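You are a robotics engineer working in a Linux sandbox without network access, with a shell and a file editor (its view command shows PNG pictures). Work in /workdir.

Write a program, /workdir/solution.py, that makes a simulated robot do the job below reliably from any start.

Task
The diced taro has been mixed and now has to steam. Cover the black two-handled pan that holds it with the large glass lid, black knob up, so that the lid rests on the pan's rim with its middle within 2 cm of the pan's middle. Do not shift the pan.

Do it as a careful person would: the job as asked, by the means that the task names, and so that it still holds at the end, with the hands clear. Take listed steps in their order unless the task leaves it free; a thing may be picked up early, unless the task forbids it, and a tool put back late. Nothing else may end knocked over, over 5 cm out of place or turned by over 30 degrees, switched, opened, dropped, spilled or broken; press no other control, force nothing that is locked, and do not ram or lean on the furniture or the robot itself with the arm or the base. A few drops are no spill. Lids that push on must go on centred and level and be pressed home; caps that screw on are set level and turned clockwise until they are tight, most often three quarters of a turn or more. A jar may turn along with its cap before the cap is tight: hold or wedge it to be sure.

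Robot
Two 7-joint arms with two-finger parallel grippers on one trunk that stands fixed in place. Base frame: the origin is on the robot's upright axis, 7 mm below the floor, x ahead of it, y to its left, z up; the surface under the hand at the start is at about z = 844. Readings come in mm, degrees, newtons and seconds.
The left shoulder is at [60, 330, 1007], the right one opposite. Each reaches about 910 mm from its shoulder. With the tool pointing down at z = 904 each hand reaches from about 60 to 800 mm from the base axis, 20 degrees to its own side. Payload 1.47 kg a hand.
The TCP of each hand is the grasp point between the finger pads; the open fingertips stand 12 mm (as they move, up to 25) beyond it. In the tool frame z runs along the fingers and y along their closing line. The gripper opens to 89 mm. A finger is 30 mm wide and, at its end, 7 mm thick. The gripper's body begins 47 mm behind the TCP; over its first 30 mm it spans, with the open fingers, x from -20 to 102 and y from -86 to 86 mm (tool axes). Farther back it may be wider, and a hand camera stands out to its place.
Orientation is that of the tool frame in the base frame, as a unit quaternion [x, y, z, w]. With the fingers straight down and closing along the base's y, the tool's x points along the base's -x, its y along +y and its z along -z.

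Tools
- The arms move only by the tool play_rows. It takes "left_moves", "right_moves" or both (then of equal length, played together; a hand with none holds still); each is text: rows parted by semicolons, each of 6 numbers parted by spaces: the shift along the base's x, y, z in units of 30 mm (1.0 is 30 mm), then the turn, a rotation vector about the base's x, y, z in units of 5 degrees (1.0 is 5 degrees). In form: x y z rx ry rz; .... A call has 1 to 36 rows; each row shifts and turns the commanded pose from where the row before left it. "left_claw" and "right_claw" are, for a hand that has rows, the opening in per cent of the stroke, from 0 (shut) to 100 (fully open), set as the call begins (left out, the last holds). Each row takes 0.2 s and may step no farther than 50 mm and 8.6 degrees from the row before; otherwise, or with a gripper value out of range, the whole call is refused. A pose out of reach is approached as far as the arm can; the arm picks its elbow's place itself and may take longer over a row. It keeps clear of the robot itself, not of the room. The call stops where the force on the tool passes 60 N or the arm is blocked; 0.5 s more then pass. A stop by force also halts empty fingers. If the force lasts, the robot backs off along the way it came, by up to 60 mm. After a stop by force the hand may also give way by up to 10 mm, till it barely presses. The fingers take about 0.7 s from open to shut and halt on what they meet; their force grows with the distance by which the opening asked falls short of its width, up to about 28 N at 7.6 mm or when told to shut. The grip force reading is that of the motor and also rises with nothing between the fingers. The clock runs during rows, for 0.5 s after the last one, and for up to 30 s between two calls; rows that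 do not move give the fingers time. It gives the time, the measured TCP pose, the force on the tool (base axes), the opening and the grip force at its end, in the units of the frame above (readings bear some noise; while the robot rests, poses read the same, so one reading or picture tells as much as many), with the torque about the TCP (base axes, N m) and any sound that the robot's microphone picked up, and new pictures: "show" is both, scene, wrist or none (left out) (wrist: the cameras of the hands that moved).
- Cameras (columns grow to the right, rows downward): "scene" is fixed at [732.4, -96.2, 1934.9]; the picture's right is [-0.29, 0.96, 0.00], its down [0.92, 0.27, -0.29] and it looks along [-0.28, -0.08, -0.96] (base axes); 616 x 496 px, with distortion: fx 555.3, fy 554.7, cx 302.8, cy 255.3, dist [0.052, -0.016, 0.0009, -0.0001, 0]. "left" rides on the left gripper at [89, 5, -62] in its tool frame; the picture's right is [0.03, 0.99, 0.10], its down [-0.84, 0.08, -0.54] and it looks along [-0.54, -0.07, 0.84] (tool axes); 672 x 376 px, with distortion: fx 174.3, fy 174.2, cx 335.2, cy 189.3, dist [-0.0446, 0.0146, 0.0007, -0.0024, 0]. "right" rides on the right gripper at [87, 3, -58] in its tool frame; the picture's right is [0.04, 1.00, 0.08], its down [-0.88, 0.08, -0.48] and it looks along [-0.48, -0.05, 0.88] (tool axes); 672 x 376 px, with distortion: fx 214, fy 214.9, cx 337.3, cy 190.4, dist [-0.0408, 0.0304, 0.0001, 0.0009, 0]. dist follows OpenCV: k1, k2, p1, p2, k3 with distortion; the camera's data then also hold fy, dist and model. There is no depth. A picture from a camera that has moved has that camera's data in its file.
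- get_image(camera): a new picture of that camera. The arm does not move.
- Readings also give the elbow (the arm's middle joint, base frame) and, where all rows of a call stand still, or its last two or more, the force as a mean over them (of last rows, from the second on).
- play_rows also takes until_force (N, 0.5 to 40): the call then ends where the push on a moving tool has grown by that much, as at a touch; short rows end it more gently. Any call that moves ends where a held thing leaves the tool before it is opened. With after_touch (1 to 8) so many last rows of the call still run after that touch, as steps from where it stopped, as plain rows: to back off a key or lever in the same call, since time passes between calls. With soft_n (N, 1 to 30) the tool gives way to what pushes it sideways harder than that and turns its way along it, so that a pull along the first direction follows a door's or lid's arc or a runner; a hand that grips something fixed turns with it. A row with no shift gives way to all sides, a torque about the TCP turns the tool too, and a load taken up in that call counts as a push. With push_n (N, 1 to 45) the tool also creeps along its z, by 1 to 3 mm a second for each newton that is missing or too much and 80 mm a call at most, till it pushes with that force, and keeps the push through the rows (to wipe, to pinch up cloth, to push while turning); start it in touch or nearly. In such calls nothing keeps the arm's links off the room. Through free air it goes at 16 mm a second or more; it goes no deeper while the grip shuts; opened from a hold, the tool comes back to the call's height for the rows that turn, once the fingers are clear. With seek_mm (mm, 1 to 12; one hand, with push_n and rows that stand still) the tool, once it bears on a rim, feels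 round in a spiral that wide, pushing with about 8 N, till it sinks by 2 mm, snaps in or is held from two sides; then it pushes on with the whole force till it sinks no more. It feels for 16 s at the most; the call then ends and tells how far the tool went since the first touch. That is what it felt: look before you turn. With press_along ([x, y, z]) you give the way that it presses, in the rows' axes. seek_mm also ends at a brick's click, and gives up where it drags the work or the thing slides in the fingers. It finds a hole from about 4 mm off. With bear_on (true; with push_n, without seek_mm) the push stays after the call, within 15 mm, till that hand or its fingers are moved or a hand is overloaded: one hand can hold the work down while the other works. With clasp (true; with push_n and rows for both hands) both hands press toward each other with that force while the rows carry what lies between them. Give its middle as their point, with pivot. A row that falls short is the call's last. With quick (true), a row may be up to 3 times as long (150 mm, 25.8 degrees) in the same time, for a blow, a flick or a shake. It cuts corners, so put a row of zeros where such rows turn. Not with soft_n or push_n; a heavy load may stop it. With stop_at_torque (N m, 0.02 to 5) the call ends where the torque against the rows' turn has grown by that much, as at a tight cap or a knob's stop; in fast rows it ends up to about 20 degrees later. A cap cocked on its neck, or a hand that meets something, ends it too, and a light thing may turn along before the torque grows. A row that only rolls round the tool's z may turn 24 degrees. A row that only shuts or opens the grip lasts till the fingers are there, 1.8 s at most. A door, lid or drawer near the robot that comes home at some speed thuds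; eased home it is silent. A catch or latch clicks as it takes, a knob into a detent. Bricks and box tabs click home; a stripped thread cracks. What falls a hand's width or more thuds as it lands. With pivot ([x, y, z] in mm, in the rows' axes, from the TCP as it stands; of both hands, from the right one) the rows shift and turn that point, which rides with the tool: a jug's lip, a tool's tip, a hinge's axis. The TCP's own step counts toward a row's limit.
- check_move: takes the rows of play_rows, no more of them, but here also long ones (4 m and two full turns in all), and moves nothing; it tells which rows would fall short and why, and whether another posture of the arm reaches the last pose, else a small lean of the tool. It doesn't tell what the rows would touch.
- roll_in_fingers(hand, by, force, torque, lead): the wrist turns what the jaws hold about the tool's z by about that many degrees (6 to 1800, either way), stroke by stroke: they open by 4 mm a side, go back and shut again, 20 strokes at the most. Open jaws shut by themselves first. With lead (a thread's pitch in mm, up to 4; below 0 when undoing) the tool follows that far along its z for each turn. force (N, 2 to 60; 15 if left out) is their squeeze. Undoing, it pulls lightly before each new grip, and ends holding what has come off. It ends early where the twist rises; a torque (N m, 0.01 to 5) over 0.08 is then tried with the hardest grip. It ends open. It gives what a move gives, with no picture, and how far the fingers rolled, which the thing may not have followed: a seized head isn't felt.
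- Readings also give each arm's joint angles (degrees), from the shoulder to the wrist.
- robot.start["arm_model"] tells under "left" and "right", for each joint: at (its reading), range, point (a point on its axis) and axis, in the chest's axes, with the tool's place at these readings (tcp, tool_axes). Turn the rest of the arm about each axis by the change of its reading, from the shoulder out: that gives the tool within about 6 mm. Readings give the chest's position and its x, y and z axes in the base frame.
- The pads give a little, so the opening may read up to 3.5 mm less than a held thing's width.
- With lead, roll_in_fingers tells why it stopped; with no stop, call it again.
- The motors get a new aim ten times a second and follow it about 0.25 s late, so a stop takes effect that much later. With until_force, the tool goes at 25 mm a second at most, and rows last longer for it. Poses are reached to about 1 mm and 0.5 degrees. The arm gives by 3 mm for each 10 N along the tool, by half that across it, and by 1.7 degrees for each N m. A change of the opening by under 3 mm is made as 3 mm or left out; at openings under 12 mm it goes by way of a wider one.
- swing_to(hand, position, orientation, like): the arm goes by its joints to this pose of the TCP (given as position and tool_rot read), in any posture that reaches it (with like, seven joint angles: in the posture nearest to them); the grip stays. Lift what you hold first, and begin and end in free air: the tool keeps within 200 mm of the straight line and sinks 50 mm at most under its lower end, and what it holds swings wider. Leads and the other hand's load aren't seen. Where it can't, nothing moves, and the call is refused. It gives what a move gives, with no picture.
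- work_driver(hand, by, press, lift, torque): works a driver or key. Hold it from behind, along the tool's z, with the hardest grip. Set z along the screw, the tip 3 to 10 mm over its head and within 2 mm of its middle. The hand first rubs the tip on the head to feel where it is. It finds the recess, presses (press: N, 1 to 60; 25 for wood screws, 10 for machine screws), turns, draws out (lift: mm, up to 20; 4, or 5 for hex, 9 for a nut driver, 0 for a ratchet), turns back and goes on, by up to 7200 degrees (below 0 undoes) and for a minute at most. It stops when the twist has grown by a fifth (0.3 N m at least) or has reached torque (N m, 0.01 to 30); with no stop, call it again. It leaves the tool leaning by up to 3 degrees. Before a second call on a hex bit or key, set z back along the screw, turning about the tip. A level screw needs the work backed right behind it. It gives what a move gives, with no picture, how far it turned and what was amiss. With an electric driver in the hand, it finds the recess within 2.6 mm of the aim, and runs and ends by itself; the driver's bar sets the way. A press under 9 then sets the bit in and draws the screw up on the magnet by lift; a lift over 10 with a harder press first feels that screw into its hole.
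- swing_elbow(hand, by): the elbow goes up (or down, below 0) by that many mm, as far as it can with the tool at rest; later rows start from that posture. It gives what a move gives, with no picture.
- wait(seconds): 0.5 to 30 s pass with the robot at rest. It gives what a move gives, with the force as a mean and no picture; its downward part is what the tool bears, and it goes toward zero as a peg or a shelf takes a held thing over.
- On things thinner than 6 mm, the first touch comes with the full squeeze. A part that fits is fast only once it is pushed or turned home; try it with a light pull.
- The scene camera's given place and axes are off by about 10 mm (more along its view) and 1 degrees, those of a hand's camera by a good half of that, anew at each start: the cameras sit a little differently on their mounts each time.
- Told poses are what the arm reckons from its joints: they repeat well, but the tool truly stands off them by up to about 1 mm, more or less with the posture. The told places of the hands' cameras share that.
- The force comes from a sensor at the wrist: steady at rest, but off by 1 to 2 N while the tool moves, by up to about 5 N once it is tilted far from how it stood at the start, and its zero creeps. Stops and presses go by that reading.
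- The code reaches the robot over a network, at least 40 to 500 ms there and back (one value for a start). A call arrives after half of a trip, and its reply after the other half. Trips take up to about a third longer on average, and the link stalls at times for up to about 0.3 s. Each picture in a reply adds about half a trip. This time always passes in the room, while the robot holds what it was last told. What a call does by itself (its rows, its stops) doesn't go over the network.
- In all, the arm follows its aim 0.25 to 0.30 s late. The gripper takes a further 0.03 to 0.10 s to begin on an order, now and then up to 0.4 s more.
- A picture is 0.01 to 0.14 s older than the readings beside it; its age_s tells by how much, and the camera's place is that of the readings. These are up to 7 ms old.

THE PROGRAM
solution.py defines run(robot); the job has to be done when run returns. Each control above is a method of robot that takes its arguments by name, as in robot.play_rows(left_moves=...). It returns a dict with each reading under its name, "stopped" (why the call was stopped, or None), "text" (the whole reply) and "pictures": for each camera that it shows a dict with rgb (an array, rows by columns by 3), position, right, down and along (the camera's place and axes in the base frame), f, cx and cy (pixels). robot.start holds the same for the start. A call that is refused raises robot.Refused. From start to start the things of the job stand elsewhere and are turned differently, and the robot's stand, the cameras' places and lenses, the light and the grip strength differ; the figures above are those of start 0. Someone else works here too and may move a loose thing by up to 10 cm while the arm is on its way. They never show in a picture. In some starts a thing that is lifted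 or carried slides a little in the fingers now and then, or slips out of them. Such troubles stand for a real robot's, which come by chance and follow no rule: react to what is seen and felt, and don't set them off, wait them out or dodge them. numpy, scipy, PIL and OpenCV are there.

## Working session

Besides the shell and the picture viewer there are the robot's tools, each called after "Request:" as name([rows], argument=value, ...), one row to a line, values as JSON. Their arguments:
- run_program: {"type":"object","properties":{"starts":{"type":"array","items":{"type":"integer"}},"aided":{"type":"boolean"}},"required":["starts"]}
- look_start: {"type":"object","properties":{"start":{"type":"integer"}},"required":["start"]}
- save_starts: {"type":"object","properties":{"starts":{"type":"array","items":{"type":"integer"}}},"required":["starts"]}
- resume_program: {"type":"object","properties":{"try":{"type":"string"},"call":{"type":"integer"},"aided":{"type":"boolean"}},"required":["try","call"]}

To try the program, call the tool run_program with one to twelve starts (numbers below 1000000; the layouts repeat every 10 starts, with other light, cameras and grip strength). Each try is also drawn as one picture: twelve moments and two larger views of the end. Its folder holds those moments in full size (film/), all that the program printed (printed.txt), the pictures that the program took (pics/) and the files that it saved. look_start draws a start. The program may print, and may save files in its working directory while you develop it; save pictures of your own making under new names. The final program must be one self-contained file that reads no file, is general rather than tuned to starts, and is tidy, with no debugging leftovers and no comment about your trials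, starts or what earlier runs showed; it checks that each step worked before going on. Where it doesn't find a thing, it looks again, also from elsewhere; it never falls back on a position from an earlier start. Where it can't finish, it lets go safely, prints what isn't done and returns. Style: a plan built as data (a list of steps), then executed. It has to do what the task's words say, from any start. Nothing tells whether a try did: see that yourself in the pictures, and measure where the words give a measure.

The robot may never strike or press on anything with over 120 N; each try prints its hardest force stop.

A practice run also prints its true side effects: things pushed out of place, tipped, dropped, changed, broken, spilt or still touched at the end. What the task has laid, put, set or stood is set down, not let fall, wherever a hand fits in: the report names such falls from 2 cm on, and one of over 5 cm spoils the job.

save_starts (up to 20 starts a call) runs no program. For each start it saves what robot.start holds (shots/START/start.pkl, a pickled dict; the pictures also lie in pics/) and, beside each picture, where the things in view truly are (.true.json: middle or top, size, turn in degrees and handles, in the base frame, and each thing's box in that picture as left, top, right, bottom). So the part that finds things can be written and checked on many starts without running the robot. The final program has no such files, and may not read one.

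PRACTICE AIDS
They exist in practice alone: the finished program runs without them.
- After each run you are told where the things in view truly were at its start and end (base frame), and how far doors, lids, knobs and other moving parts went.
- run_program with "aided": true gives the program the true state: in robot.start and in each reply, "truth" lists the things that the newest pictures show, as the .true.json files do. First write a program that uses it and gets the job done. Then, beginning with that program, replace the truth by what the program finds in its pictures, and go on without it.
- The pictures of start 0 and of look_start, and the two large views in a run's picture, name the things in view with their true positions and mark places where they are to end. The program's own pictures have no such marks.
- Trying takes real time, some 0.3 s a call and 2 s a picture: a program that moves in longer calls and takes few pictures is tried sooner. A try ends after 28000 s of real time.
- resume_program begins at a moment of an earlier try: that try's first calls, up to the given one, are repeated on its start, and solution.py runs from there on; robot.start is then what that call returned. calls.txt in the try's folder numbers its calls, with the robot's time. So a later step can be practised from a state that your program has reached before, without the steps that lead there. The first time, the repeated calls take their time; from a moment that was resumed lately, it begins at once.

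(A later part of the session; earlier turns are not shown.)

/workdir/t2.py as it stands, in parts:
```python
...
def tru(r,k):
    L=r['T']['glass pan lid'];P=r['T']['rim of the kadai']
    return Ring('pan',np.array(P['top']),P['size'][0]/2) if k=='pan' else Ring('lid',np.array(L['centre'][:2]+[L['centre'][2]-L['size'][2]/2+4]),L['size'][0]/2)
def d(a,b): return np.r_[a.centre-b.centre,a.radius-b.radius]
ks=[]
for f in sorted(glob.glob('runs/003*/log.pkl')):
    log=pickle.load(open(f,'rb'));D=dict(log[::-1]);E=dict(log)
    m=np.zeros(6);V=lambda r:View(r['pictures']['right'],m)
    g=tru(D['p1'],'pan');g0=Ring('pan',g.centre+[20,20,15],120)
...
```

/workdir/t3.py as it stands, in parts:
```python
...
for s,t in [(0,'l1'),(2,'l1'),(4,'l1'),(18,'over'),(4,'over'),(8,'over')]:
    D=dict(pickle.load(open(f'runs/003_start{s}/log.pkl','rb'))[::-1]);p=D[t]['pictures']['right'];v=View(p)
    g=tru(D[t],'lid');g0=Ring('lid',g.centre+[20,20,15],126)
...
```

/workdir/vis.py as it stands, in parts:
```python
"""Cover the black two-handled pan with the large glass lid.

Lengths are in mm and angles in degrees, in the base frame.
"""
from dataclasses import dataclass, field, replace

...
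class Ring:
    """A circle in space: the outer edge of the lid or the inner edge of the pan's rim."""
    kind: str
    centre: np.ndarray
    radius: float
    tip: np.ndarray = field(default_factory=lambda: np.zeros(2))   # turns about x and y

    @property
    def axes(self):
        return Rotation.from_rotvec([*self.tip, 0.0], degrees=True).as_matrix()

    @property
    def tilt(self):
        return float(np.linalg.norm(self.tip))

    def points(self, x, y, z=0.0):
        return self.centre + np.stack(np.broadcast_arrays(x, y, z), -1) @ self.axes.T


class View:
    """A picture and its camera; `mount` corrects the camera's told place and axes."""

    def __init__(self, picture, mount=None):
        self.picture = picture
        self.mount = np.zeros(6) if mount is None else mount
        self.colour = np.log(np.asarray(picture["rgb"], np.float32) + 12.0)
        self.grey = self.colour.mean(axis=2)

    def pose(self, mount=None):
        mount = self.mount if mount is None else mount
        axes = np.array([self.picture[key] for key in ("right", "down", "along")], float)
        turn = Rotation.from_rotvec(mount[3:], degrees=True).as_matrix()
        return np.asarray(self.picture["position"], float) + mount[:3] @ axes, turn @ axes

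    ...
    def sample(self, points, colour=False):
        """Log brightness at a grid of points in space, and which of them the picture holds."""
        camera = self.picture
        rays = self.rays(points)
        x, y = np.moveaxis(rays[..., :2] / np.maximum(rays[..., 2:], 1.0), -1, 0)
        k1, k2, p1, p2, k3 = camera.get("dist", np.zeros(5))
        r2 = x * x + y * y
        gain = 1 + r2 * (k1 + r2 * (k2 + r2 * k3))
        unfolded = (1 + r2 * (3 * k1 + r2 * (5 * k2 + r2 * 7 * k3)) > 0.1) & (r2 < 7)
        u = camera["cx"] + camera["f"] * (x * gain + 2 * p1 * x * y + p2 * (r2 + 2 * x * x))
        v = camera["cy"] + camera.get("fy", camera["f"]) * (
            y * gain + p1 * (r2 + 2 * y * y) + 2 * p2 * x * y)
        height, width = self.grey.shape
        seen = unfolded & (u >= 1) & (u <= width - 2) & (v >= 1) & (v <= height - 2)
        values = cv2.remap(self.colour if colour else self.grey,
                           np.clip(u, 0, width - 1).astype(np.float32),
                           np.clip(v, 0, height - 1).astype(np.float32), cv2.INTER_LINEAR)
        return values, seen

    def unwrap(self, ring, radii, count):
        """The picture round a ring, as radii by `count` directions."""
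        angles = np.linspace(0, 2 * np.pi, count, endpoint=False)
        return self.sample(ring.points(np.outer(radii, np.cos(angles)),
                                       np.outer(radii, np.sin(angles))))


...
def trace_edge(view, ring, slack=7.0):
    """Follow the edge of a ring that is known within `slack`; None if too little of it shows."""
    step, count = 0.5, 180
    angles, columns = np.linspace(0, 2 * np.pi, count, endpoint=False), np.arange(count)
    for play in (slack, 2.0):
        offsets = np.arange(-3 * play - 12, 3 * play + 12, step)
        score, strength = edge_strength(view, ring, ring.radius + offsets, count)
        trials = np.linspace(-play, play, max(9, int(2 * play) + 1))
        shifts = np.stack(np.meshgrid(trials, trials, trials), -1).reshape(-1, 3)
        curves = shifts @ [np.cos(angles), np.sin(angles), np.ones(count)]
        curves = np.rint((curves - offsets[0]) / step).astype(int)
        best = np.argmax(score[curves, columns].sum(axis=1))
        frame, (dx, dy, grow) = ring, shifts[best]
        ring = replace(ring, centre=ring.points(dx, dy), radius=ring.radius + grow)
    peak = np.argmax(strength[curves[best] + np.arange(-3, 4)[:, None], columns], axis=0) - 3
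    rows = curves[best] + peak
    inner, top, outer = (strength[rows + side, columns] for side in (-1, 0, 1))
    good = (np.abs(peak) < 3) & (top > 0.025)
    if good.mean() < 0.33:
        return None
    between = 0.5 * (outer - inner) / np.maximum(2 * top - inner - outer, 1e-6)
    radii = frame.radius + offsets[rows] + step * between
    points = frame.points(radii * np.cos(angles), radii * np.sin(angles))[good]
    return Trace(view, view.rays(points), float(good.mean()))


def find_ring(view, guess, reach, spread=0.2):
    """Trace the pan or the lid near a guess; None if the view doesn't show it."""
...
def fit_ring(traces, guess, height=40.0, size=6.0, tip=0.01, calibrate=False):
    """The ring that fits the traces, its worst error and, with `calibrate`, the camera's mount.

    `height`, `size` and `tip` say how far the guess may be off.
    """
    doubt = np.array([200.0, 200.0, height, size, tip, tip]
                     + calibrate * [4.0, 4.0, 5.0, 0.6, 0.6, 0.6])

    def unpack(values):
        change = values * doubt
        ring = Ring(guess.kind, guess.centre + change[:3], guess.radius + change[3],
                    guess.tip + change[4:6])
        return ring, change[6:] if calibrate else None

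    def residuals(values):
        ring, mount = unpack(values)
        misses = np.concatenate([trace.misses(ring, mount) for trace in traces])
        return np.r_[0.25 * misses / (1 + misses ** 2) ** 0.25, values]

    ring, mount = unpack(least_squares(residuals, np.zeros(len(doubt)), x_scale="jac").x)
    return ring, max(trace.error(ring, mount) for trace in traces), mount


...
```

View /workdir/pics/a.png

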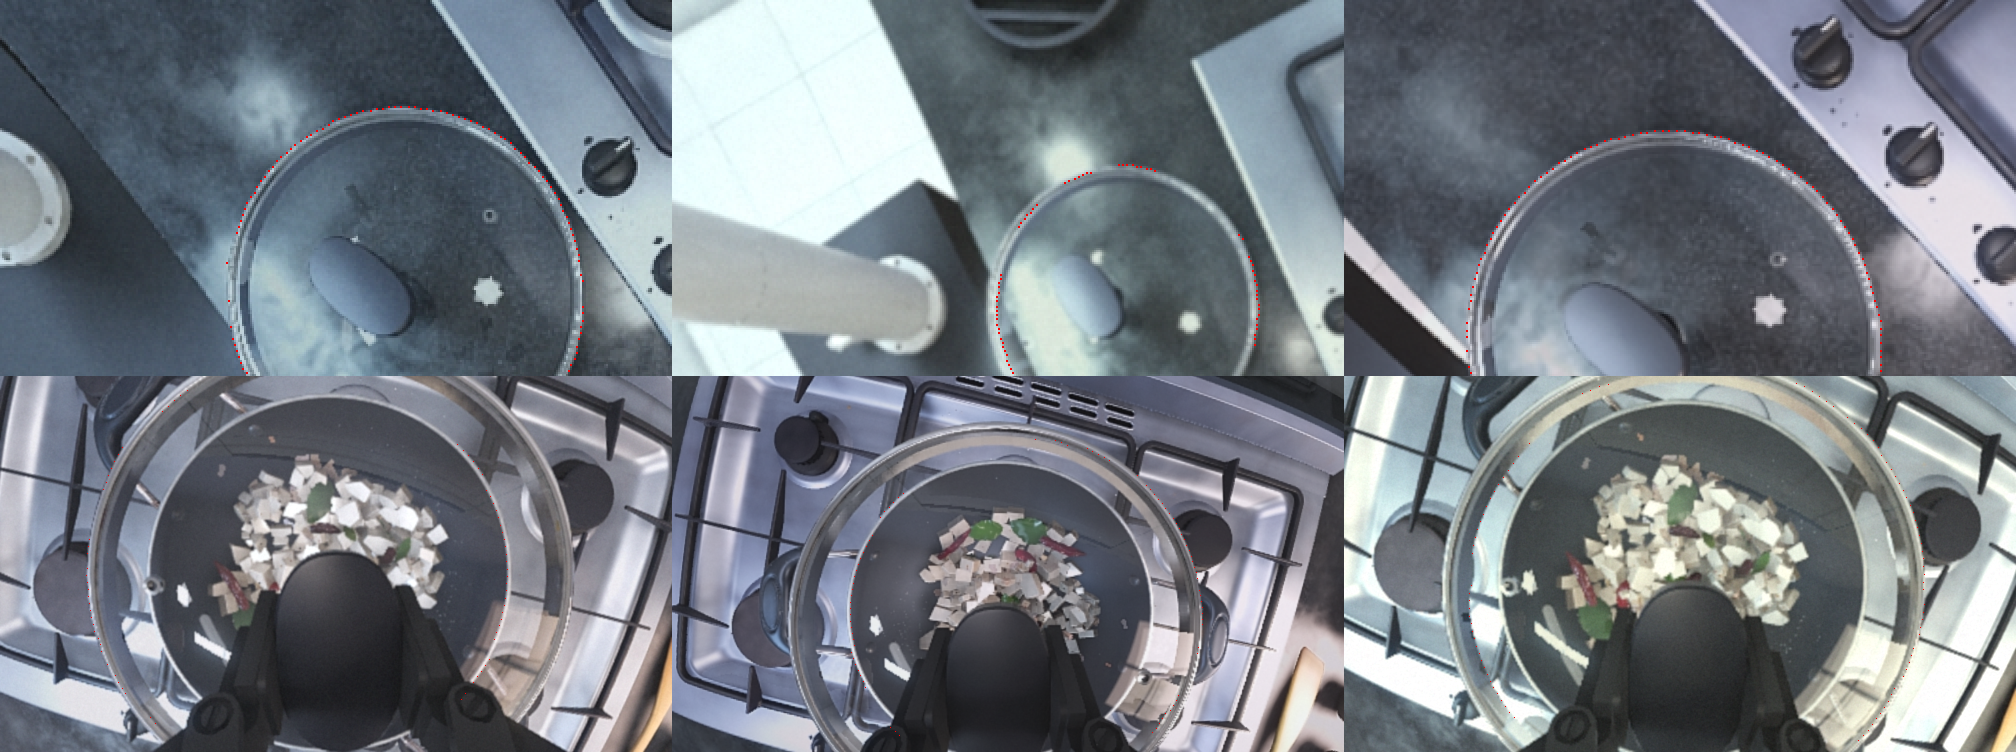

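```bash
cd /workdir; cat > t4.py <<'E'
import glob,pickle,sys,time,numpy as np
from vis import *
np.set_printoptions(precision=0,suppress=True,linewidth=250)
exec('def tru'+open('t2.py').read().split('def tru')[1].split('ks=[]')[0])
q=np.arange(.85,1.04,.005);P={}
for s in [1,5,7,12,16,18,8]:
    log=pickle.load(open(f'runs/003_start{s}/log.pkl','rb'));D=dict(log[::-1]);E=dict(log)
    m=np.zeros(6);V=lambda r:View(r['pictures']['right'],m)
    g=tru(D['p1'],'pan');tr=[find_ring(V(D[t]),g,130) for t in['p1','p2','p3']];m[:]=fit_ring(tr,g,calibrate=True)[2]
    g=tru(D['l1'],'lid');lid=fit_ring([find_ring(V(D[t]),g,130) for t in['l1','l2']],g)[0];b=lid.centre-g.centre
    for t in ['l2','l3','grip','lift2','over','e1']:
        r=replace(lid,centre=tru(E[t],'lid').centre+b);G,seen=V(E[t]).unwrap(r,q*r.radius,1200)
        a,c=[ndimage.gaussian_filter(G,1,order=o) for o in[(1,0),(0,1)]]
        P.setdefault(t,[]).append([((a*a-c*c)/(a*a+c*c+.02**2)*seen).mean(1),(np.tanh(a/.03)*seen).mean(1)])
print('q    ',' '.join('%4d'%round(v*1000) for v in q))
for t in P:
    for k in 0,1: print('%-5s'%t,' '.join('%4d'%(v*100) for v in np.mean(P[t],0)[k]))
E
python3 t4.py
```

```text
q      850  855  860  865  870  875  880  885  890  895  900  905  910  915  920  925  930  935  940  945  950  955  960  965  970  975  980  985  990  995 1000 1005 1010 1015 1020 1025 1030 1035 1040
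l2     -11    1    4    5    8   12   19   30   41   47   46   38   29   24   36   56   66   69   68   58   54   51   44   45   54   60   57   59   63   67   71   67   56   37   21   18   16   10   -8
l2      -3   -7   -9  -10  -13  -18  -28  -41  -51  -53  -47  -34  -15   11   42   62   68   68   63   47   21    5    5   19   24   20    5  -18  -43  -54  -55  -52  -45  -26    0   17   19   15    6
l3     -14    0    4    8   12   15   18   22   25   27   26   23   23   24   30   41   48   50   47   42   47   48   49   50   52   55   53   47   50   53   55   50   38   27   20   13    9    4  -11
l3      -4   -9  -12  -15  -18  -20  -23  -25  -25  -23  -19  -15   -5    7   23   38   47   48   42   21    9   11   20   26   31   26   17   -5  -24  -33  -34  -31  -26  -14   -3    5    9    9    5
grip   -11    8   13   15   17   18   19   21   18   16   16   15   16   21   31   39   42   40   43   50   50   47   48   53   57   57   54   48   46   46   41   33   23   15   10    8    7    4  -11
grip   -11  -19  -19  -18  -17  -16  -16  -14   -7    2   10   14   20   25   28   29   30   19   10    3    7   18   31   32   27   14    2  -15  -27  -30  -29  -23  -11    0    5    7    6    4    1
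lift2   -9    7   11   12   14   15   16   16   15   16   15   15   18   22   29   36   37   35   39   45   46   43   43   47   51   49   44   43   46   44   39   29   24   17   12    8    5    1  -13
lift2    5    5    4    1   -1   -6   -9  -10  -10   -7   -1    1   -1   -4   -3   -5   -3    5    5    5    4   14   26   29   28   19    8  -12  -22  -27  -32  -26  -16   -8   -2   -1   -1    0    0
over   -11    6   12   14   15   17   19   22   23   22   20   18   18   22   27   30   34   34   35   39   41   44   46   50   49   45   43   40   39   33   24   18   15   12   11    9    6    2  -14
over    -4   -7  -11  -12  -12  -13  -15  -18  -19  -18  -15  -10   -5    0    2    5    3    1    1    5   15   28   30   31   28   16    1  -13  -18  -15   -8    0    1    0   -1   -1    0   -1   -1
e1      -4    8   16   23   37   56   64   67   67   56   39   26   22   28   41   57   66   68   67   59   58   60   62   57   48   45   49   47   47   45   40   33   25   17   13   10   10    6  -12
e1       6    9    8   17   42   64   71   73   72   62   42   20    2  -13  -30  -44  -49  -46  -36  -13   23   47   49   42   20   -8  -21  -28  -32  -29  -20  -13   -8   -4    0    1    2    2    2
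```

```bash
cd /workdir; cat > main.py <<'E'
"""Cover the black two-handled pan with the large glass lid.

Lengths are in mm, angles in degrees and forces in newtons, in the base frame.
Places within a plane are complex numbers, x + iy. The job itself is PLAN, at the end.
"""
from collections import Counter, namedtuple
from dataclasses import dataclass, field, replace

import cv2
import numpy as np
from scipy import fft, ndimage
from scipy.optimize import least_squares
from scipy.spatial.transform import Rotation, Slerp

UP = np.array([0.0, 0.0, 1.0])

# Rough figures that guide the search; places, heights and radii are then measured.
RADIUS = {"lid": 126.0, "pan": 120.0}
HEIGHT = {"lid": 840.0, "pan": 935.0}
WORK_MIDDLE, WORK_REACH = (550.0, 0.0), 560.0

# The lid's shape, in lid radii; heights count from its widest edge.
KNOB_LENGTH, KNOB_WIDTH, KNOB_RISE, UNDERSIDE = 0.515, 0.305, 0.44, 0.025

HOVER = 58.0          # the TCP over the knob for the last look before the grip
CLEARANCE = 52.0      # the carried lid over the pan's rim, enough to pass the handles
TOUCH_FORCE = 3.0
LEAST_WEIGHT = 2.0    # a hand that bears less than this hasn't taken the lid up
MOST_SLIDE = 6.0      # a lid that has slid farther in the fingers is gripped anew
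SEAT_TOLERANCE = 11.0
TRIES = 5             # for each step


class Setback(Exception):
    """A step didn't work; `resume_at` may name the step to go on from."""

    def __init__(self, reason, resume_at=None):
        super().__init__(reason)
        self.resume_at = resume_at


def require(condition, reason, resume_at=None):
    if not condition:
        raise Setback(reason, resume_at)


# ---------------------------------------------------------------- geometry

def turn_by(vector):
    return Rotation.from_rotvec(vector, degrees=True)


def level_direction(heading):
    return turn_by(heading * UP).apply([1.0, 0.0, 0.0])


def level_distance(a, b):
    return float(np.linalg.norm((a - b)[:2]))


def nearest_angle(angle, to, period):
    return to + (angle - to + period / 2) % period - period / 2


def leaning(heading, lean):
    """The tool pointing down and by `lean` toward `heading`, with its camera on that side."""
    return Rotation.from_euler("xyz", [180.0, -lean, heading], degrees=True)


def circle(count):
    return np.exp(2j * np.pi * np.arange(count) / count)


def knob_outline(radius, heading):
    along, across = (np.sign(part) * np.abs(part) ** 0.8
                     for part in (circle(128).real, circle(128).imag))
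    oval = radius / 2 * (KNOB_LENGTH * along + 1j * KNOB_WIDTH * across)
    return oval * np.exp(1j * np.radians(heading))


def grid(*ranges):
    return np.stack(np.meshgrid(*ranges), -1).reshape(-1, len(ranges))


@dataclass
class Ring:
    """A circle in space: the outer edge of the lid or the inner edge of the pan's rim."""
    kind: str
    centre: np.ndarray
    radius: float
    tip: np.ndarray = field(default_factory=lambda: np.zeros(2))   # turns about x and y

    @property
    def rotation(self):
        return turn_by([*self.tip, 0.0])

    @property
    def normal(self):
        return self.rotation.apply(UP)

    @property
    def tilt(self):
        return float(np.linalg.norm(self.tip))

    @property
    def knob(self):
        return self.centre + KNOB_RISE * self.radius * self.normal

    def points(self, places):
        axes = self.rotation.as_matrix()[:, :2]
        return self.centre + np.stack([np.real(places), np.imag(places)], -1) @ axes.T

    def hits(self, origin, ways):
        """The places where rays meet the ring's plane."""
        axes = self.rotation.as_matrix()
        start, ways = (origin - self.centre) @ axes, ways @ axes
        return complex(*start[:2]) - (ways[..., 0] + 1j * ways[..., 1]) * start[2] / ways[..., 2]


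# ---------------------------------------------------------------- seeing

class View:
    """A picture and its camera; `mount` corrects the camera's told place and axes."""

    def __init__(self, picture, mount=None):
        self.picture = picture
        self.mount = np.zeros(6) if mount is None else mount
        self.grey = np.log(np.asarray(picture["rgb"], np.float32) + 12.0).mean(axis=2)

    def pose(self, mount=None):
        mount = self.mount if mount is None else mount
        axes = np.array([self.picture[key] for key in ("right", "down", "along")], float)
        origin = np.asarray(self.picture["position"], float) + mount[:3] @ axes
        return origin, turn_by(mount[3:]).as_matrix() @ axes

    def pixel_size(self, point):
        return np.linalg.norm(point - self.pose()[0]) / self.picture["f"]

    def rays(self, points):
        origin, axes = self.pose()
        return (points - origin) @ axes.T

    def sample(self, points):
        """Log brightness at a grid of points in space, and which of them the picture holds."""
        camera = self.picture
        rays = self.rays(points)
        x, y = np.moveaxis(rays[..., :2] / np.maximum(rays[..., 2:], 1.0), -1, 0)
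        k1, k2, p1, p2, k3 = camera.get("dist", np.zeros(5))
        r2 = x * x + y * y
        gain = 1 + r2 * (k1 + r2 * (k2 + r2 * k3))
        unfolded = (1 + r2 * (3 * k1 + r2 * (5 * k2 + r2 * 7 * k3)) > 0.1) & (r2 < 7)
        u = camera["cx"] + camera["f"] * (x * gain + 2 * p1 * x * y + p2 * (r2 + 2 * x * x))
        v = camera["cy"] + camera.get("fy", camera["f"]) * (
            y * gain + p1 * (r2 + 2 * y * y) + 2 * p2 * x * y)
        height, width = self.grey.shape
        seen = unfolded & (u >= 1) & (u <= width - 2) & (v >= 1) & (v <= height - 2)
        values = cv2.remap(self.grey, np.clip(u, 0, width - 1).astype(np.float32),
                           np.clip(v, 0, height - 1).astype(np.float32), cv2.INTER_LINEAR)
        return values, seen

    def unwrap(self, ring, radii, count):
        """The picture round a ring, as radii by `count` directions."""
        return self.sample(ring.points(np.outer(radii, circle(count))))


class EdgeMap:
    """A view's edges laid onto a plane, each as a number with twice the angle of its normal."""

    def __init__(self, view, plane, extent, finest, faint):
        self.origin, self.plane = view.pose()[0], plane
        self.cell = max(finest, 0.8 * view.pixel_size(plane.centre))
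        self.size = fft.next_fast_len(int(2 * extent / self.cell) + 8)
        line = (np.arange(self.size) - self.size // 2) * self.cell
        self.places = np.add.outer(line, 1j * line)
        plan, seen = view.sample(plane.points(self.places))
        slope = (ndimage.gaussian_filter(plan, 0.9, order=(1, 0))
                 + 1j * ndimage.gaussian_filter(plan, 0.9, order=(0, 1)))
        edges = slope ** 2 / (np.abs(slope) ** 2 + faint ** 2) * ndimage.minimum_filter(seen, 5)
        self.edges = ndimage.gaussian_filter(edges, 0.6)
        self.spectrum = fft.fft2(self.edges)

    def cells(self, places):
        return tuple(np.clip(np.rint(part / self.cell) + self.size // 2, 0, self.size - 1)
                     .astype(int) for part in (places.real, places.imag))

    @staticmethod
    def weights(outline):
        tangents = np.roll(outline, -1) - np.roll(outline, 1)
        return -np.exp(-2j * np.angle(tangents)) / len(outline)

    def matches(self, outlines, reach):
        """Where closed outlines fit best within `reach`: (votes, outline's index, middle)."""
        votes = []
        for outline in outlines:
            kernel = np.zeros_like(self.edges)
            np.add.at(kernel, self.cells(-outline), self.weights(outline))
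            votes.append(fft.ifft2(self.spectrum * fft.fft2(fft.ifftshift(kernel))).real)
        best, which = np.max(votes, axis=0) * (np.abs(self.places) <= reach), np.argmax(votes, 0)
        peaks = zip(*np.nonzero((best == ndimage.maximum_filter(best, 9)) & (best > 0.2)))
        return [(float(best[peak]), which[peak], self.plane.points(self.places[peak]))
                for peak in sorted(peaks, key=lambda peak: -best[peak])[:10]]

    def support(self, outline, points, blur):
        """The votes for an outline that is posed in space, one pose in each row of `points`."""
        edges = ndimage.gaussian_filter(self.edges, blur / self.cell)
        places = self.plane.hits(self.origin, points - self.origin)
        return (edges[self.cells(places)] * self.weights(outline)).real.sum(axis=-1)


@dataclass
class Trace:
    """The rays to a ring's edge in one view, in the camera's axes."""
    view: View
    rays: np.ndarray

    def misses(self, ring, mount=None):
        origin, axes = self.view.pose(mount)
        return np.abs(ring.hits(origin, self.rays @ axes)) - ring.radius


Fit = namedtuple("Fit", "ring error mount")
Knob = namedtuple("Knob", "middle heading")


def pan_likeness(view, ring):
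    """From 0 to 1: pale, lumpy taro in the middle of a black wall."""
    middle, seen_middle = view.unwrap(ring, ring.radius * np.linspace(0.2, 0.55, 10), 40)
    wall, seen_wall = view.unwrap(ring, ring.radius * np.linspace(0.78, 0.9, 4), 60)
    if min(seen_middle.mean(), seen_wall.mean()) < 0.4:
        return 0.0
    contrast = np.percentile(middle[seen_middle], 70) - np.percentile(wall[seen_wall], 60)
    lumps = np.abs(ndimage.convolve1d(middle, [-0.5, 1.0, -0.5], axis=1, mode="wrap"))
    return float(np.clip(min(contrast / 0.45, np.median(lumps[seen_middle]) / 0.07), 0, 1))


def lid_likeness(view, ring):
    """From 0.6 to 1: a steel band that is brighter than what lies on both its sides."""
    grey, seen = view.unwrap(ring, ring.radius * np.linspace(0.85, 1.12, 28), 90)
    sides = np.maximum(np.median(grey[:6], axis=0), np.median(grey[-6:], axis=0))
    rise = (grey[9:20].max(axis=0) - sides)[seen.all(axis=0)]
    return float(np.clip(0.6 + 2 * np.median(rise), 0.6, 1)) if len(rise) > 20 else 0.6


def rings_near(view, guess, reach, spread=0.25):
    """Circles like the guess, within `reach` of it and a share `spread` of its radius, rated."""
    edges = EdgeMap(view, guess, reach + guess.radius * (1 + spread), finest=2.0, faint=0.04)
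    radii = np.arange(guess.radius * (1 - spread), guess.radius * (1 + spread), edges.cell)
    likeness = pan_likeness if guess.kind == "pan" else lid_likeness
    rated = []
    for votes, index, middle in edges.matches(np.outer(radii, circle(480)), reach):
        ring = replace(guess, centre=middle, radius=radii[index])
        rated.append((votes * likeness(view, ring), ring))
    return sorted(rated, key=lambda item: -item[0])


def edge_strength(view, ring, radii, count):
    """How much each unwrapped point is like the ring's edge: a broad and a sharp measure."""
    grey, seen = view.unwrap(ring, radii, 3 * count)
    step = radii[1] - radii[0]
    blur = max(0.5, 0.55 * view.pixel_size(ring.centre)) / step
    fall = -blur * ndimage.gaussian_filter(grey, (blur, 1.7), order=(1, 0),
                                           mode=("nearest", "wrap"))
    fall = (fall * ndimage.minimum_filter(seen, 7))[:, ::3]
    if ring.kind == "pan":
        return np.tanh(-fall / 0.15), -fall
    # The lid's band shows as several parallel edges, and the outermost is wanted.
    strength = np.maximum(fall, -0.6 * fall)
    lines = np.tanh(np.abs(ndimage.uniform_filter1d(fall, 3, axis=1, mode="wrap")) / 0.04)
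    band = np.roll(ndimage.uniform_filter1d(lines, 19, axis=0), 9, axis=0)
    beyond = np.roll(ndimage.uniform_filter1d(lines, 9, axis=0), -int(3 * blur) - 4, axis=0)
    return 0.5 * np.tanh(strength / 0.05) + 0.2 * np.tanh(fall / 0.05) + band - beyond, strength


def trace_edge(view, ring, slack=14.0):
    """Follow the edge of a ring that is known within `slack`; None if too little of it shows."""
    step, count = 0.5, 180
    ways, columns = circle(count), np.arange(count)
    for play in (slack, 2.0):
        offsets = np.arange(-3 * play - 12, 3 * play + 12, step)
        score, strength = edge_strength(view, ring, ring.radius + offsets, count)
        shifts = grid(*3 * [np.linspace(-play, play, max(9, int(2 * play) + 1))])
        curves = shifts @ [ways.real, ways.imag, np.ones(count)]
        curves = np.rint((curves - offsets[0]) / step).astype(int)
        best = np.argmax(score[curves, columns].sum(axis=1))
        unwrapped, (dx, dy, grow) = ring, shifts[best]
        ring = replace(ring, centre=ring.points(dx + 1j * dy), radius=ring.radius + grow)
    peak = np.argmax(strength[curves[best] + np.arange(-4, 5)[:, None], columns], axis=0) - 4
    rows = curves[best] + peak
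    inner, top, outer = (strength[rows + side, columns] for side in (-1, 0, 1))
    good = (np.abs(peak) < 4) & (top > 0.025)
    if good.mean() < 0.33:
        return None
    between = 0.5 * (outer - inner) / np.maximum(2 * top - inner - outer, 1e-6)
    radii = unwrapped.radius + offsets[rows] + step * between
    return Trace(view, view.rays(unwrapped.points((radii * ways)[good])))


def fit_ring(traces, guess, height=40.0, size=6.0, tip=0.01, calibrate=False):
    """The ring that fits the traces, its worst error and, with `calibrate`, the camera's mount.

    `height`, `size` and `tip` say how far the guess may be off.
    """
    doubt = np.array([200.0, 200.0, height, size, tip, tip]
                     + ([4.0, 4.0, 5.0, 0.6, 0.6, 0.6] if calibrate else []))

    def unpack(values):
        change = values * doubt
        ring = Ring(guess.kind, guess.centre + change[:3], guess.radius + change[3],
                    guess.tip + change[4:6])
        return ring, change[6:] if calibrate else None

    def residuals(values):
        misses = np.concatenate([trace.misses(*unpack(values)) for trace in traces])
        return np.r_[0.25 * misses / (1 + misses ** 2) ** 0.25, values]

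    ring, mount = unpack(least_squares(residuals, np.zeros(len(doubt)), x_scale="jac").x)
    error = max(np.percentile(np.abs(trace.misses(ring, mount)), 70) for trace in traces)
    return Fit(ring, float(error), mount)


def spot(views, kind):
    """The rough place of the pan or the lid, sought over the whole workplace; None if unseen."""
    guess = Ring(kind, np.array([*WORK_MIDDLE, HEIGHT[kind]]), RADIUS[kind])
    sightings = []
    for view in views:
        rated = [(rating, ring) for rating, ring in rings_near(view, guess, WORK_REACH)
                 if rating > 0.48 and (kind == "pan" or pan_likeness(view, ring) < 0.7)]
        trace = trace_edge(view, rated[0][1]) if rated else None
        if trace:
            sightings.append((rated[0][0], fit_ring([trace], guess).ring.centre, trace))
    groups = [[other for other in sightings if level_distance(other[1], place) < 80]
              for _, place, _ in sightings]
    if not groups:
        return None
    agreeing = max(groups, key=lambda group: sum(rating for rating, _, _ in group))
    return fit_ring([trace for _, _, trace in agreeing], guess, size=2.0).ring


def find_pan(view, guess, spread=0.25):
    """The trace of the pan's rim near a guess; None if the view doesn't show it."""
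    rated = rings_near(view, guess, 150.0, spread)
    return trace_edge(view, rated[0][1], 8.0) if rated and rated[0][0] > 0.25 else None


def find_knob(view, lid):
    """The oval knob over a lid's ring, with the heading of its long axis; None if unseen."""
    edges = EdgeMap(view, replace(lid, centre=lid.knob), 66.0, finest=0.8, faint=0.015)
    shapes = grid(lid.radius * np.array([0.94, 1.0, 1.06]), np.arange(0.0, 180.0, 3.0))
    matches = edges.matches([knob_outline(*shape) for shape in shapes], reach=26.0)
    if not matches or matches[0][0] < 0.42:
        return None
    _, index, middle = matches[0]
    return Knob(middle, float(shapes[index, 1]))


def find_lid(view, guess):
    """The trace of a ring near the guess that has a knob, and that knob; else two Nones."""
    for _, ring in rings_near(view, guess, 160.0)[:4]:
        trace = trace_edge(view, replace(ring, radius=ring.radius + 5.0))
        knob = trace and find_knob(view, fit_ring([trace], guess, size=1.0).ring)
        if knob:
            return trace, knob
    return None, None


def follow_held_lid(view, lid, heading):
    """Where the lid hangs now, given where it would be had it not slid or swung in the fingers."""
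    ahead, aside = level_direction(heading), level_direction(heading + 90.0)
    oval, hoop = knob_outline(lid.radius, heading), lid.radius * circle(90)
    knob_edges = EdgeMap(view, replace(lid, centre=lid.knob), 75.0, finest=0.6, faint=0.015)
    band_edges = EdgeMap(view, lid, 1.5 * lid.radius, finest=0.7, faint=0.02)

    def rate(changes):
        knobs = lid.knob + changes[:, :3] @ [ahead, aside, UP]
        swings = turn_by(np.outer(changes[:, 3], aside)).as_matrix().transpose(0, 2, 1)

        def support(edges, outline, blur):
            posed = knobs[:, None] + (edges.plane.points(outline) - lid.knob) @ swings
            return edges.support(outline, posed, blur)

        return (support(knob_edges, oval, 0.5) + 2 * support(band_edges, 0.97 * hoop, 2.0)
                - 1.2 * support(band_edges, 1.04 * hoop, 2.0)
                - np.abs(changes) @ [0.003, 0.003, 0.001, 0.004])

    coarse = grid(np.arange(-12, 12.1, 1.5), [-1.5, 0, 1.5], np.arange(-27, 7, 1.5),
                  np.arange(-14, 15, 2))
    fine = coarse[np.argmax(rate(coarse))] + grid(*4 * [np.arange(-1.5, 1.6, 0.5)])
    change = fine[np.argmax(rate(fine))]
    swung = replace(lid, tip=lid.tip + change[3] * aside[:2])
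    return replace(swung, centre=lid.centre + lid.knob - swung.knob
                   + change[:3] @ [ahead, aside, UP])


# ---------------------------------------------------------------- moving

class Hand:
    """One arm with its gripper and camera."""

    def __init__(self, robot, side):
        self.robot, self.side, self.reply = robot, side, robot.start
        self.inward = 1.0 if side == "right" else -1.0
        self.shoulder = np.add(robot.start["chest position"],
                               robot.start["arm_model"][side]["point"][0])
        self.camera = self.rotation.inv().apply(
            robot.start["pictures"][side]["position"] - self.position)
        self.mount = np.zeros(6)

    @property
    def position(self):
        return np.array(self.reply[f"{self.side}_position"], float)

    @property
    def rotation(self):
        return Rotation.from_quat(self.reply[f"{self.side}_tool_rot"])

    @property
    def opening(self):
        return self.reply[f"{self.side}_opening"]

    @property
    def load(self):
        return -self.reply[f"{self.side}_force"][2]

    def bearing(self, point):
        x, y, _ = point - self.shoulder
        return float(np.degrees(np.arctan2(y, x)))

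    def heading_of(self, rotation):
        """A tool's heading, counted so that no turn passes the end of the last joint's range."""
        x, y, _ = rotation.apply([0.0, 1.0, 0.0])
        return nearest_angle(np.degrees(np.arctan2(x, -y)), 40.0 * self.inward, 360.0)

    def rows_to(self, position, rotation, shares):
        """Rows that pass these shares of the straight way to a pose."""
        headings = [self.heading_of(end) for end in (self.rotation, rotation)]
        leans = Slerp([0, 1], turn_by(-np.outer(headings, UP))
                      * Rotation.concatenate([self.rotation, rotation]))
        shares = np.clip(np.r_[0.0, shares], 0, 1)
        poses = turn_by(np.outer(np.interp(shares, [0, 1], headings), UP)) * leans(shares)
        turns = (poses[1:] * poses[:-1].inv()).as_rotvec(degrees=True)
        rows = np.c_[np.outer(np.diff(shares), position - self.position) / 30.0, turns / 5.0]
        return "; ".join(" ".join(f"{value:.4f}" for value in row) for row in rows)

    def play(self, rows, claw=None, look=False, **options):
        options[f"{self.side}_moves"] = rows
        if claw is not None:
            options[f"{self.side}_claw"] = claw
        self.reply = self.robot.play_rows(show="wrist" if look else "none", **options)
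        return self.reply["stopped"]

    def way_to(self, position, rotation):
        return (np.linalg.norm(position - self.position),
                np.degrees((rotation * self.rotation.inv()).magnitude()))

    def move(self, position, rotation=None, pace=28.0, within=4.0, **options):
        """Ease to a pose at `pace` mm a row on average, come to rest and check the arrival."""
        rotation = self.rotation if rotation is None else rotation
        for _ in range(2):
            distance, angle = self.way_to(position, rotation)
            angle = max(angle, abs(self.heading_of(rotation) - self.heading_of(self.rotation)))
            count = int(np.clip(np.ceil(max(distance / pace, angle / 5.0)), 1, 34))
            steps = np.minimum(np.minimum(np.arange(count), np.arange(count)[::-1]) + 1.5, 3.5)
            shares = np.r_[np.cumsum(steps) / steps.sum(), 1.0, 1.0]
            stopped = self.play(self.rows_to(position, rotation, shares), **options)
            require(not stopped, f"the arm {stopped}")
            if max(self.way_to(position, rotation)) < within:
                return
        raise Setback("the arm can't reach the pose")

    def feel(self, way, steps, **options):
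        """Go along `way` in these steps till something is touched; tell whether it was."""
        rows = self.rows_to(self.position + way * np.sum(steps), self.rotation,
                            np.cumsum(steps) / np.sum(steps))
        return bool(self.play(rows, until_force=TOUCH_FORCE, **options))

    def set_claw(self, claw, look=False):
        self.play("0 0 0 0 0 0; 0 0 0 0 0 0; 0 0 0 0 0 0; 0 0 0 0 0 0", claw, look)

    def view(self):
        picture = (self.reply.get("pictures") or {}).get(self.side)
        picture = picture or self.robot.get_image(camera=self.side)["pictures"][self.side]
        return View(picture, self.mount)

    def look_from(self, eye, rotation):
        self.move(eye - rotation.apply(self.camera), rotation, within=40.0, look=True, claw=100)
        return self.view()


# ---------------------------------------------------------------- the job

class Job:
    """What is known so far, and the actions that the plan is made of."""

    def __init__(self, robot):
        self.robot = robot
        self.hand, self.helper = Hand(robot, "right"), Hand(robot, "left")
        self.travel_height = max(self.hand.position[2], self.helper.position[2])
        self.start_views = [View(picture) for picture in robot.start["pictures"].values()]
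        self.pan = self.lid = None
        self.heading = None       # of the knob's long axis
        self.lean = None          # of the tool against the lid's axis
        self.hold = None          # the held lid's centre and axis in the tool frame
        self.picked_at = None     # the tool's pose at the grip
        self.empty_load = 0.0
        self.covered = False

    # Looking

    def overviews(self):
        """Sets of views of the workplace: those of the start once, then new ones."""
        views, self.start_views = self.start_views, []
        if views:
            yield views
        for hand in (self.hand, self.helper):
            self.park(hand)
        views = [View(self.robot.get_image(camera="scene")["pictures"]["scene"])]
        for x, y in ((480.0, -100.0), (400.0, -330.0), (620.0, -300.0)):
            for hand in (self.hand, self.helper):
                eye = np.array([x, y * hand.inward, self.travel_height + 90.0])
                views.append(hand.look_from(eye, leaning(10.0 * hand.inward, 30.0)))
                self.park(hand)
            yield [views[0], *views[-2:]]

    def park(self, hand):
        hand.move(np.array([330.0, -560.0 * hand.inward, self.travel_height]),
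                  leaning(60.0 * hand.inward, 10.0), within=40.0)

    def look_at(self, ring, back, aside, above, turn):
        """Look down on a ring from a place given along and across the arm's bearing to it.

        All close views share one lean, so the camera's error along its view shifts
        every measured height alike.
        """
        bearing = self.hand.bearing(ring.centre)
        heading = bearing + turn * self.hand.inward
        eye = (ring.centre + turn_by(bearing * UP).apply([-back, aside * self.hand.inward, above])
               - above * np.tan(np.radians(self.lean - 25.0)) * level_direction(heading))
        return self.hand.look_from(eye, leaning(heading, self.lean))

    def spot_things(self):
        pan = lid = None
        for views in self.overviews():
            pan, lid = pan or spot(views, "pan"), lid or spot(views, "lid")
            if pan and lid:
                break
        require(pan, "the pan isn't in sight")
        # A lid that shows nowhere else is looked for on the pan, where it is hard to tell apart.
        self.pan, self.lid = pan, lid or Ring("lid", pan.centre, RADIUS["lid"])

    def make_room(self):
        self.hand, self.helper = sorted(
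            (self.hand, self.helper),
            key=lambda hand: level_distance(hand.shoulder, self.pan.centre))
        self.park(self.helper)

    def measure_pan(self):
        """Measure the rim from three sides, which also calibrates the hand's camera."""
        far = level_distance(self.hand.shoulder, self.pan.centre)
        self.lean = float(np.interp(far, [715.0, 805.0], [25.0, 45.0]))
        traces = []
        for place in ((155, 70, 290, 65), (155, -70, 290, -65), (10, 0, 220, 0)):
            trace = find_pan(self.look_at(self.pan, *place), self.pan)
            require(trace, "the pan isn't where it was seen")
            traces.append(trace)
            fit = fit_ring(traces, self.pan, calibrate=True)
            require(fit.error < 1.8 and abs(fit.ring.radius / RADIUS["pan"] - 1) < 0.2,
                    "the views of the pan don't agree")
            self.pan = fit.ring
        self.hand.mount = fit.mount

    def survey_lid(self, places):
        """Measure the lid and its knob from two places; tell whether both views agree."""
        traces = []
        for place in places:
            trace, knob = find_lid(self.look_at(self.lid, *place), self.lid)
            if not trace:
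                return False
            traces.append(trace)
            self.lid, self.heading = fit_ring([trace], self.lid, size=1.0).ring, knob.heading
        fit = fit_ring(traces, self.lid, tip=8.0)
        for slack in (8.0, 4.0):
            traces = [trace_edge(trace.view, fit.ring, slack) or trace for trace in traces]
            fit = fit_ring(traces, fit.ring, tip=8.0)
        if fit.ring.tilt < 2.5:
            fit = fit_ring(traces, replace(fit.ring, tip=np.zeros(2)))
        if fit.error > 1.8 or not 0.98 < fit.ring.radius / self.pan.radius < 1.16:
            return False
        self.lid = fit.ring
        return True

    def measure_lid(self):
        pairs = (((40, -120, 310, 0), (0, 0, 240, 0)),
                 ((90, 90, 310, 20), (20, -30, 230, -20)),
                 ((130, 0, 330, -70), (10, 20, 240, 10)))
        require(any(self.survey_lid(pair) for pair in pairs), "the lid isn't where it was expected")
        self.covered = self.is_seated(self.lid) and self.lid.tilt < 4.0

    def gap_to_rim(self, lid):
        return lid.centre[2] - UNDERSIDE * lid.radius - self.pan.centre[2]

    def is_seated(self, lid):
        return (level_distance(lid.centre, self.pan.centre) < SEAT_TOLERANCE
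                and abs(self.gap_to_rim(lid)) < 8.0)

    # Taking the lid

    def hover_pose(self):
        """Over the knob, set to close across its narrow way."""
        rotation = self.lid.rotation * leaning(self.heading, self.lean)
        return self.lid.knob + HOVER * self.lid.normal - level_direction(self.heading), rotation

    def aim_at_knob(self):
        hand = self.hand
        self.heading = nearest_angle(
            self.heading, hand.bearing(self.lid.centre) + 10.0 * hand.inward, 180.0)
        hand.move(*self.hover_pose(), look=True)
        trace, knob = find_lid(hand.view(), self.lid)
        require(trace, "the lid is no longer under the hand")
        before, self.lid = self.lid, fit_ring([trace], self.lid, size=0.01).ring
        heading = nearest_angle(knob.heading, self.heading, 180.0)
        require(np.linalg.norm(self.lid.centre - before.centre) < 9.0
                and abs(heading - self.heading) < 15.0, "the lid has moved")
        self.heading = (self.heading + heading) / 2
        hand.move(*self.hover_pose(), claw=72)
        self.empty_load = hand.load

    def straddle_knob(self):
        """Go down till the fingertips touch the glass, then leave them room to close."""
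        hand, normal = self.hand, self.lid.normal
        require(hand.feel(-normal, 6 * [5.0] + 28 * [2.5]), "the fingers didn't meet the lid")
        touched = hand.position
        require((touched - self.lid.knob) @ normal < 18.0 and hand.feel(-normal, 6 * [1.0]),
                "the fingers stopped short of the glass")
        hand.move(touched + 6.0 * normal, look=True)
        trace = trace_edge(hand.view(), self.lid)
        require(trace and level_distance(fit_ring([trace], self.lid, size=0.01).ring.centre,
                                         self.lid.centre) < 6.0, "the lid has moved")

    def grip_knob(self):
        hand = self.hand
        hand.set_claw(0, look=True)
        require(self.knob_in_fingers(), "the fingers didn't close on the knob")
        self.picked_at = hand.position, hand.rotation
        closing = hand.rotation.apply([0.0, 1.0, 0.0])
        centring = closing * (closing @ (hand.position - self.lid.knob))
        self.note_hold(replace(self.lid, centre=self.lid.centre + centring))
        self.check_hold()
        self.first_drop = self.knob_drop()

    def knob_in_fingers(self):
        return 0.75 < self.hand.opening / (KNOB_WIDTH * self.lid.radius) < 1.25

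    def note_hold(self, lid):
        self.lid = lid
        self.hold = self.hand.rotation.inv().apply([lid.centre - self.hand.position, lid.normal])

    def carried_lid(self):
        """Where the lid is if it has kept its place in the hand."""
        offset, normal = self.hand.rotation.apply(self.hold)
        return replace(self.lid, centre=self.hand.position + offset,
                       tip=np.degrees(np.arcsin(np.cross(UP, normal)[:2])))

    def check_hold(self):
        require(self.knob_in_fingers(), "the lid has left the fingers")
        self.note_hold(follow_held_lid(self.hand.view(), self.carried_lid(),
                                       self.hand.heading_of(self.hand.rotation)))

    def knob_drop(self):
        lid = self.carried_lid()
        return (self.hand.position - lid.knob) @ lid.normal

    def raise_lid(self, rise, rotation, pace):
        self.hand.move(self.hand.position + rise * UP, rotation, pace, look=True)
        self.check_hold()
        require(self.knob_drop() - self.first_drop < MOST_SLIDE, "the lid has slid in the fingers")
        require(self.hand.load - self.empty_load > LEAST_WEIGHT, "the lid's weight isn't felt")

    def take_weight(self):
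        self.raise_lid(16.0, self.hand.rotation, pace=5.0)

    def lift_lid(self):
        self.raise_lid(max(CLEARANCE - self.gap_to_rim(self.lid), 2.5 * self.lid.tilt),
                       leaning(self.heading, self.lean), pace=20.0)

    # Covering the pan

    def bring_over_pan(self, **options):
        """Hold the lid level, with its middle over the pan's."""
        rotation = leaning(self.hand.bearing(self.pan.centre), self.lean)
        levelling = np.degrees(np.cross(rotation.apply(self.hold[1]), UP))
        if np.linalg.norm(levelling) > 3.0:
            rotation = turn_by(levelling) * rotation
        centre = self.pan.centre + (CLEARANCE + UNDERSIDE * self.lid.radius) * UP
        self.hand.move(centre - rotation.apply(self.hold[0]), rotation, **options)

    def carry_to_pan(self):
        """Carry the lid over the pan and line it up by the rim, as seen through the glass."""
        for _ in range(4):
            self.bring_over_pan(look=True)
            self.check_hold()
            trace = find_pan(self.hand.view(), self.pan, spread=0.05)
            require(trace, "the pan isn't under the lid", "find the pan and the lid")
            self.pan = fit_ring([trace], self.pan, height=0.2, size=0.01).ring
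            if level_distance(self.lid.centre, self.pan.centre) < 4.0 and self.lid.tilt < 4.0:
                return
        raise Setback("the lid won't line up with the pan")

    def lower_lid(self):
        gap = self.gap_to_rim(self.lid)
        way = np.r_[(self.pan.centre - self.lid.centre)[:2] / max(gap, 10.0), -1.0]
        touched = self.hand.feel(way, 10 * [max(gap - 9.0, 1.0) / 10] + 20 * [1.2], look=True)
        self.check_hold()
        if not (touched and self.is_seated(self.lid)):
            raise Setback("the lid didn't come to rest on the rim", "find the pan and the lid")

    def let_go(self):
        self.hand.set_claw(80)
        require(self.hand.opening > 60.0, "the fingers didn't open")
        self.hold = None
        self.hand.move(self.hand.position + 70.0 * UP, pace=15.0, within=30.0)

    def inspect(self):
        self.measure_lid()
        require(self.covered, "the lid doesn't lie centred on the rim", "measure the lid")

    def withdraw(self):
        self.park(self.hand)

    # After a setback

    def put_lid_back(self):
        """Set the held lid down where it was taken from."""
        hand, (place, rotation) = self.hand, self.picked_at
        if level_distance(hand.position, place) > 10.0:
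            rise = max(CLEARANCE - self.gap_to_rim(self.carried_lid()), 0.0)
            hand.move(hand.position + rise * UP, within=15.0)
        hand.move(np.r_[place[:2], hand.position[2]], rotation)
        height = hand.position[2] - place[2] - (self.knob_drop() - self.first_drop)
        if height > 30.0:
            hand.move(hand.position - (height - 25.0) * UP, pace=20.0)
        hand.feel(-UP, 16 * [(min(max(height, 0.0), 30.0) + 6.0) / 16])

    def free_hand(self):
        """Leave the hand empty, open and clear of the things."""
        hand = self.hand
        if self.hold is not None:
            try:
                if self.knob_in_fingers():
                    self.put_lid_back()
            except Setback:
                if self.knob_in_fingers():
                    hand.feel(-UP, 36 * [5.0])
            x, y, z = self.carried_lid().centre
            self.lid = Ring("lid", np.array([x, y, min(z, self.pan.centre[2] - 40.0)]),
                            self.lid.radius)
            self.hold = None
        if hand.opening < 80.0:
            hand.set_claw(80)
            hand.move(hand.position + 70.0 * UP, pace=15.0, within=60.0)


Step = namedtuple("Step", "name action resume_at")

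PLAN = [
    Step("find the pan and the lid", Job.spot_things, "find the pan and the lid"),
    Step("move the idle arm aside", Job.make_room, "move the idle arm aside"),
    Step("measure the pan", Job.measure_pan, "find the pan and the lid"),
    Step("measure the lid", Job.measure_lid, "find the pan and the lid"),
    Step("aim at the knob", Job.aim_at_knob, "measure the lid"),
    Step("straddle the knob", Job.straddle_knob, "measure the lid"),
    Step("grip the knob", Job.grip_knob, "measure the lid"),
    Step("take the lid's weight", Job.take_weight, "measure the lid"),
    Step("lift the lid", Job.lift_lid, "measure the lid"),
    Step("carry the lid over the pan", Job.carry_to_pan, "measure the lid"),
    Step("lower the lid onto the rim", Job.lower_lid, "measure the lid"),
    Step("let go", Job.let_go, "measure the lid"),
    Step("check the lid's seat", Job.inspect, "find the pan and the lid"),
    Step("take the hand away", Job.withdraw, "take the hand away"),
]


def run(robot):
    job, names, setbacks, index = Job(robot), [step.name for step in PLAN], Counter(), 0
    while index < len(PLAN):
        step = PLAN[index]
        try:
            step.action(job)
            index = max(index + 1, len(PLAN) - 1 if job.covered else 0)
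        except (Setback, robot.Refused) as trouble:
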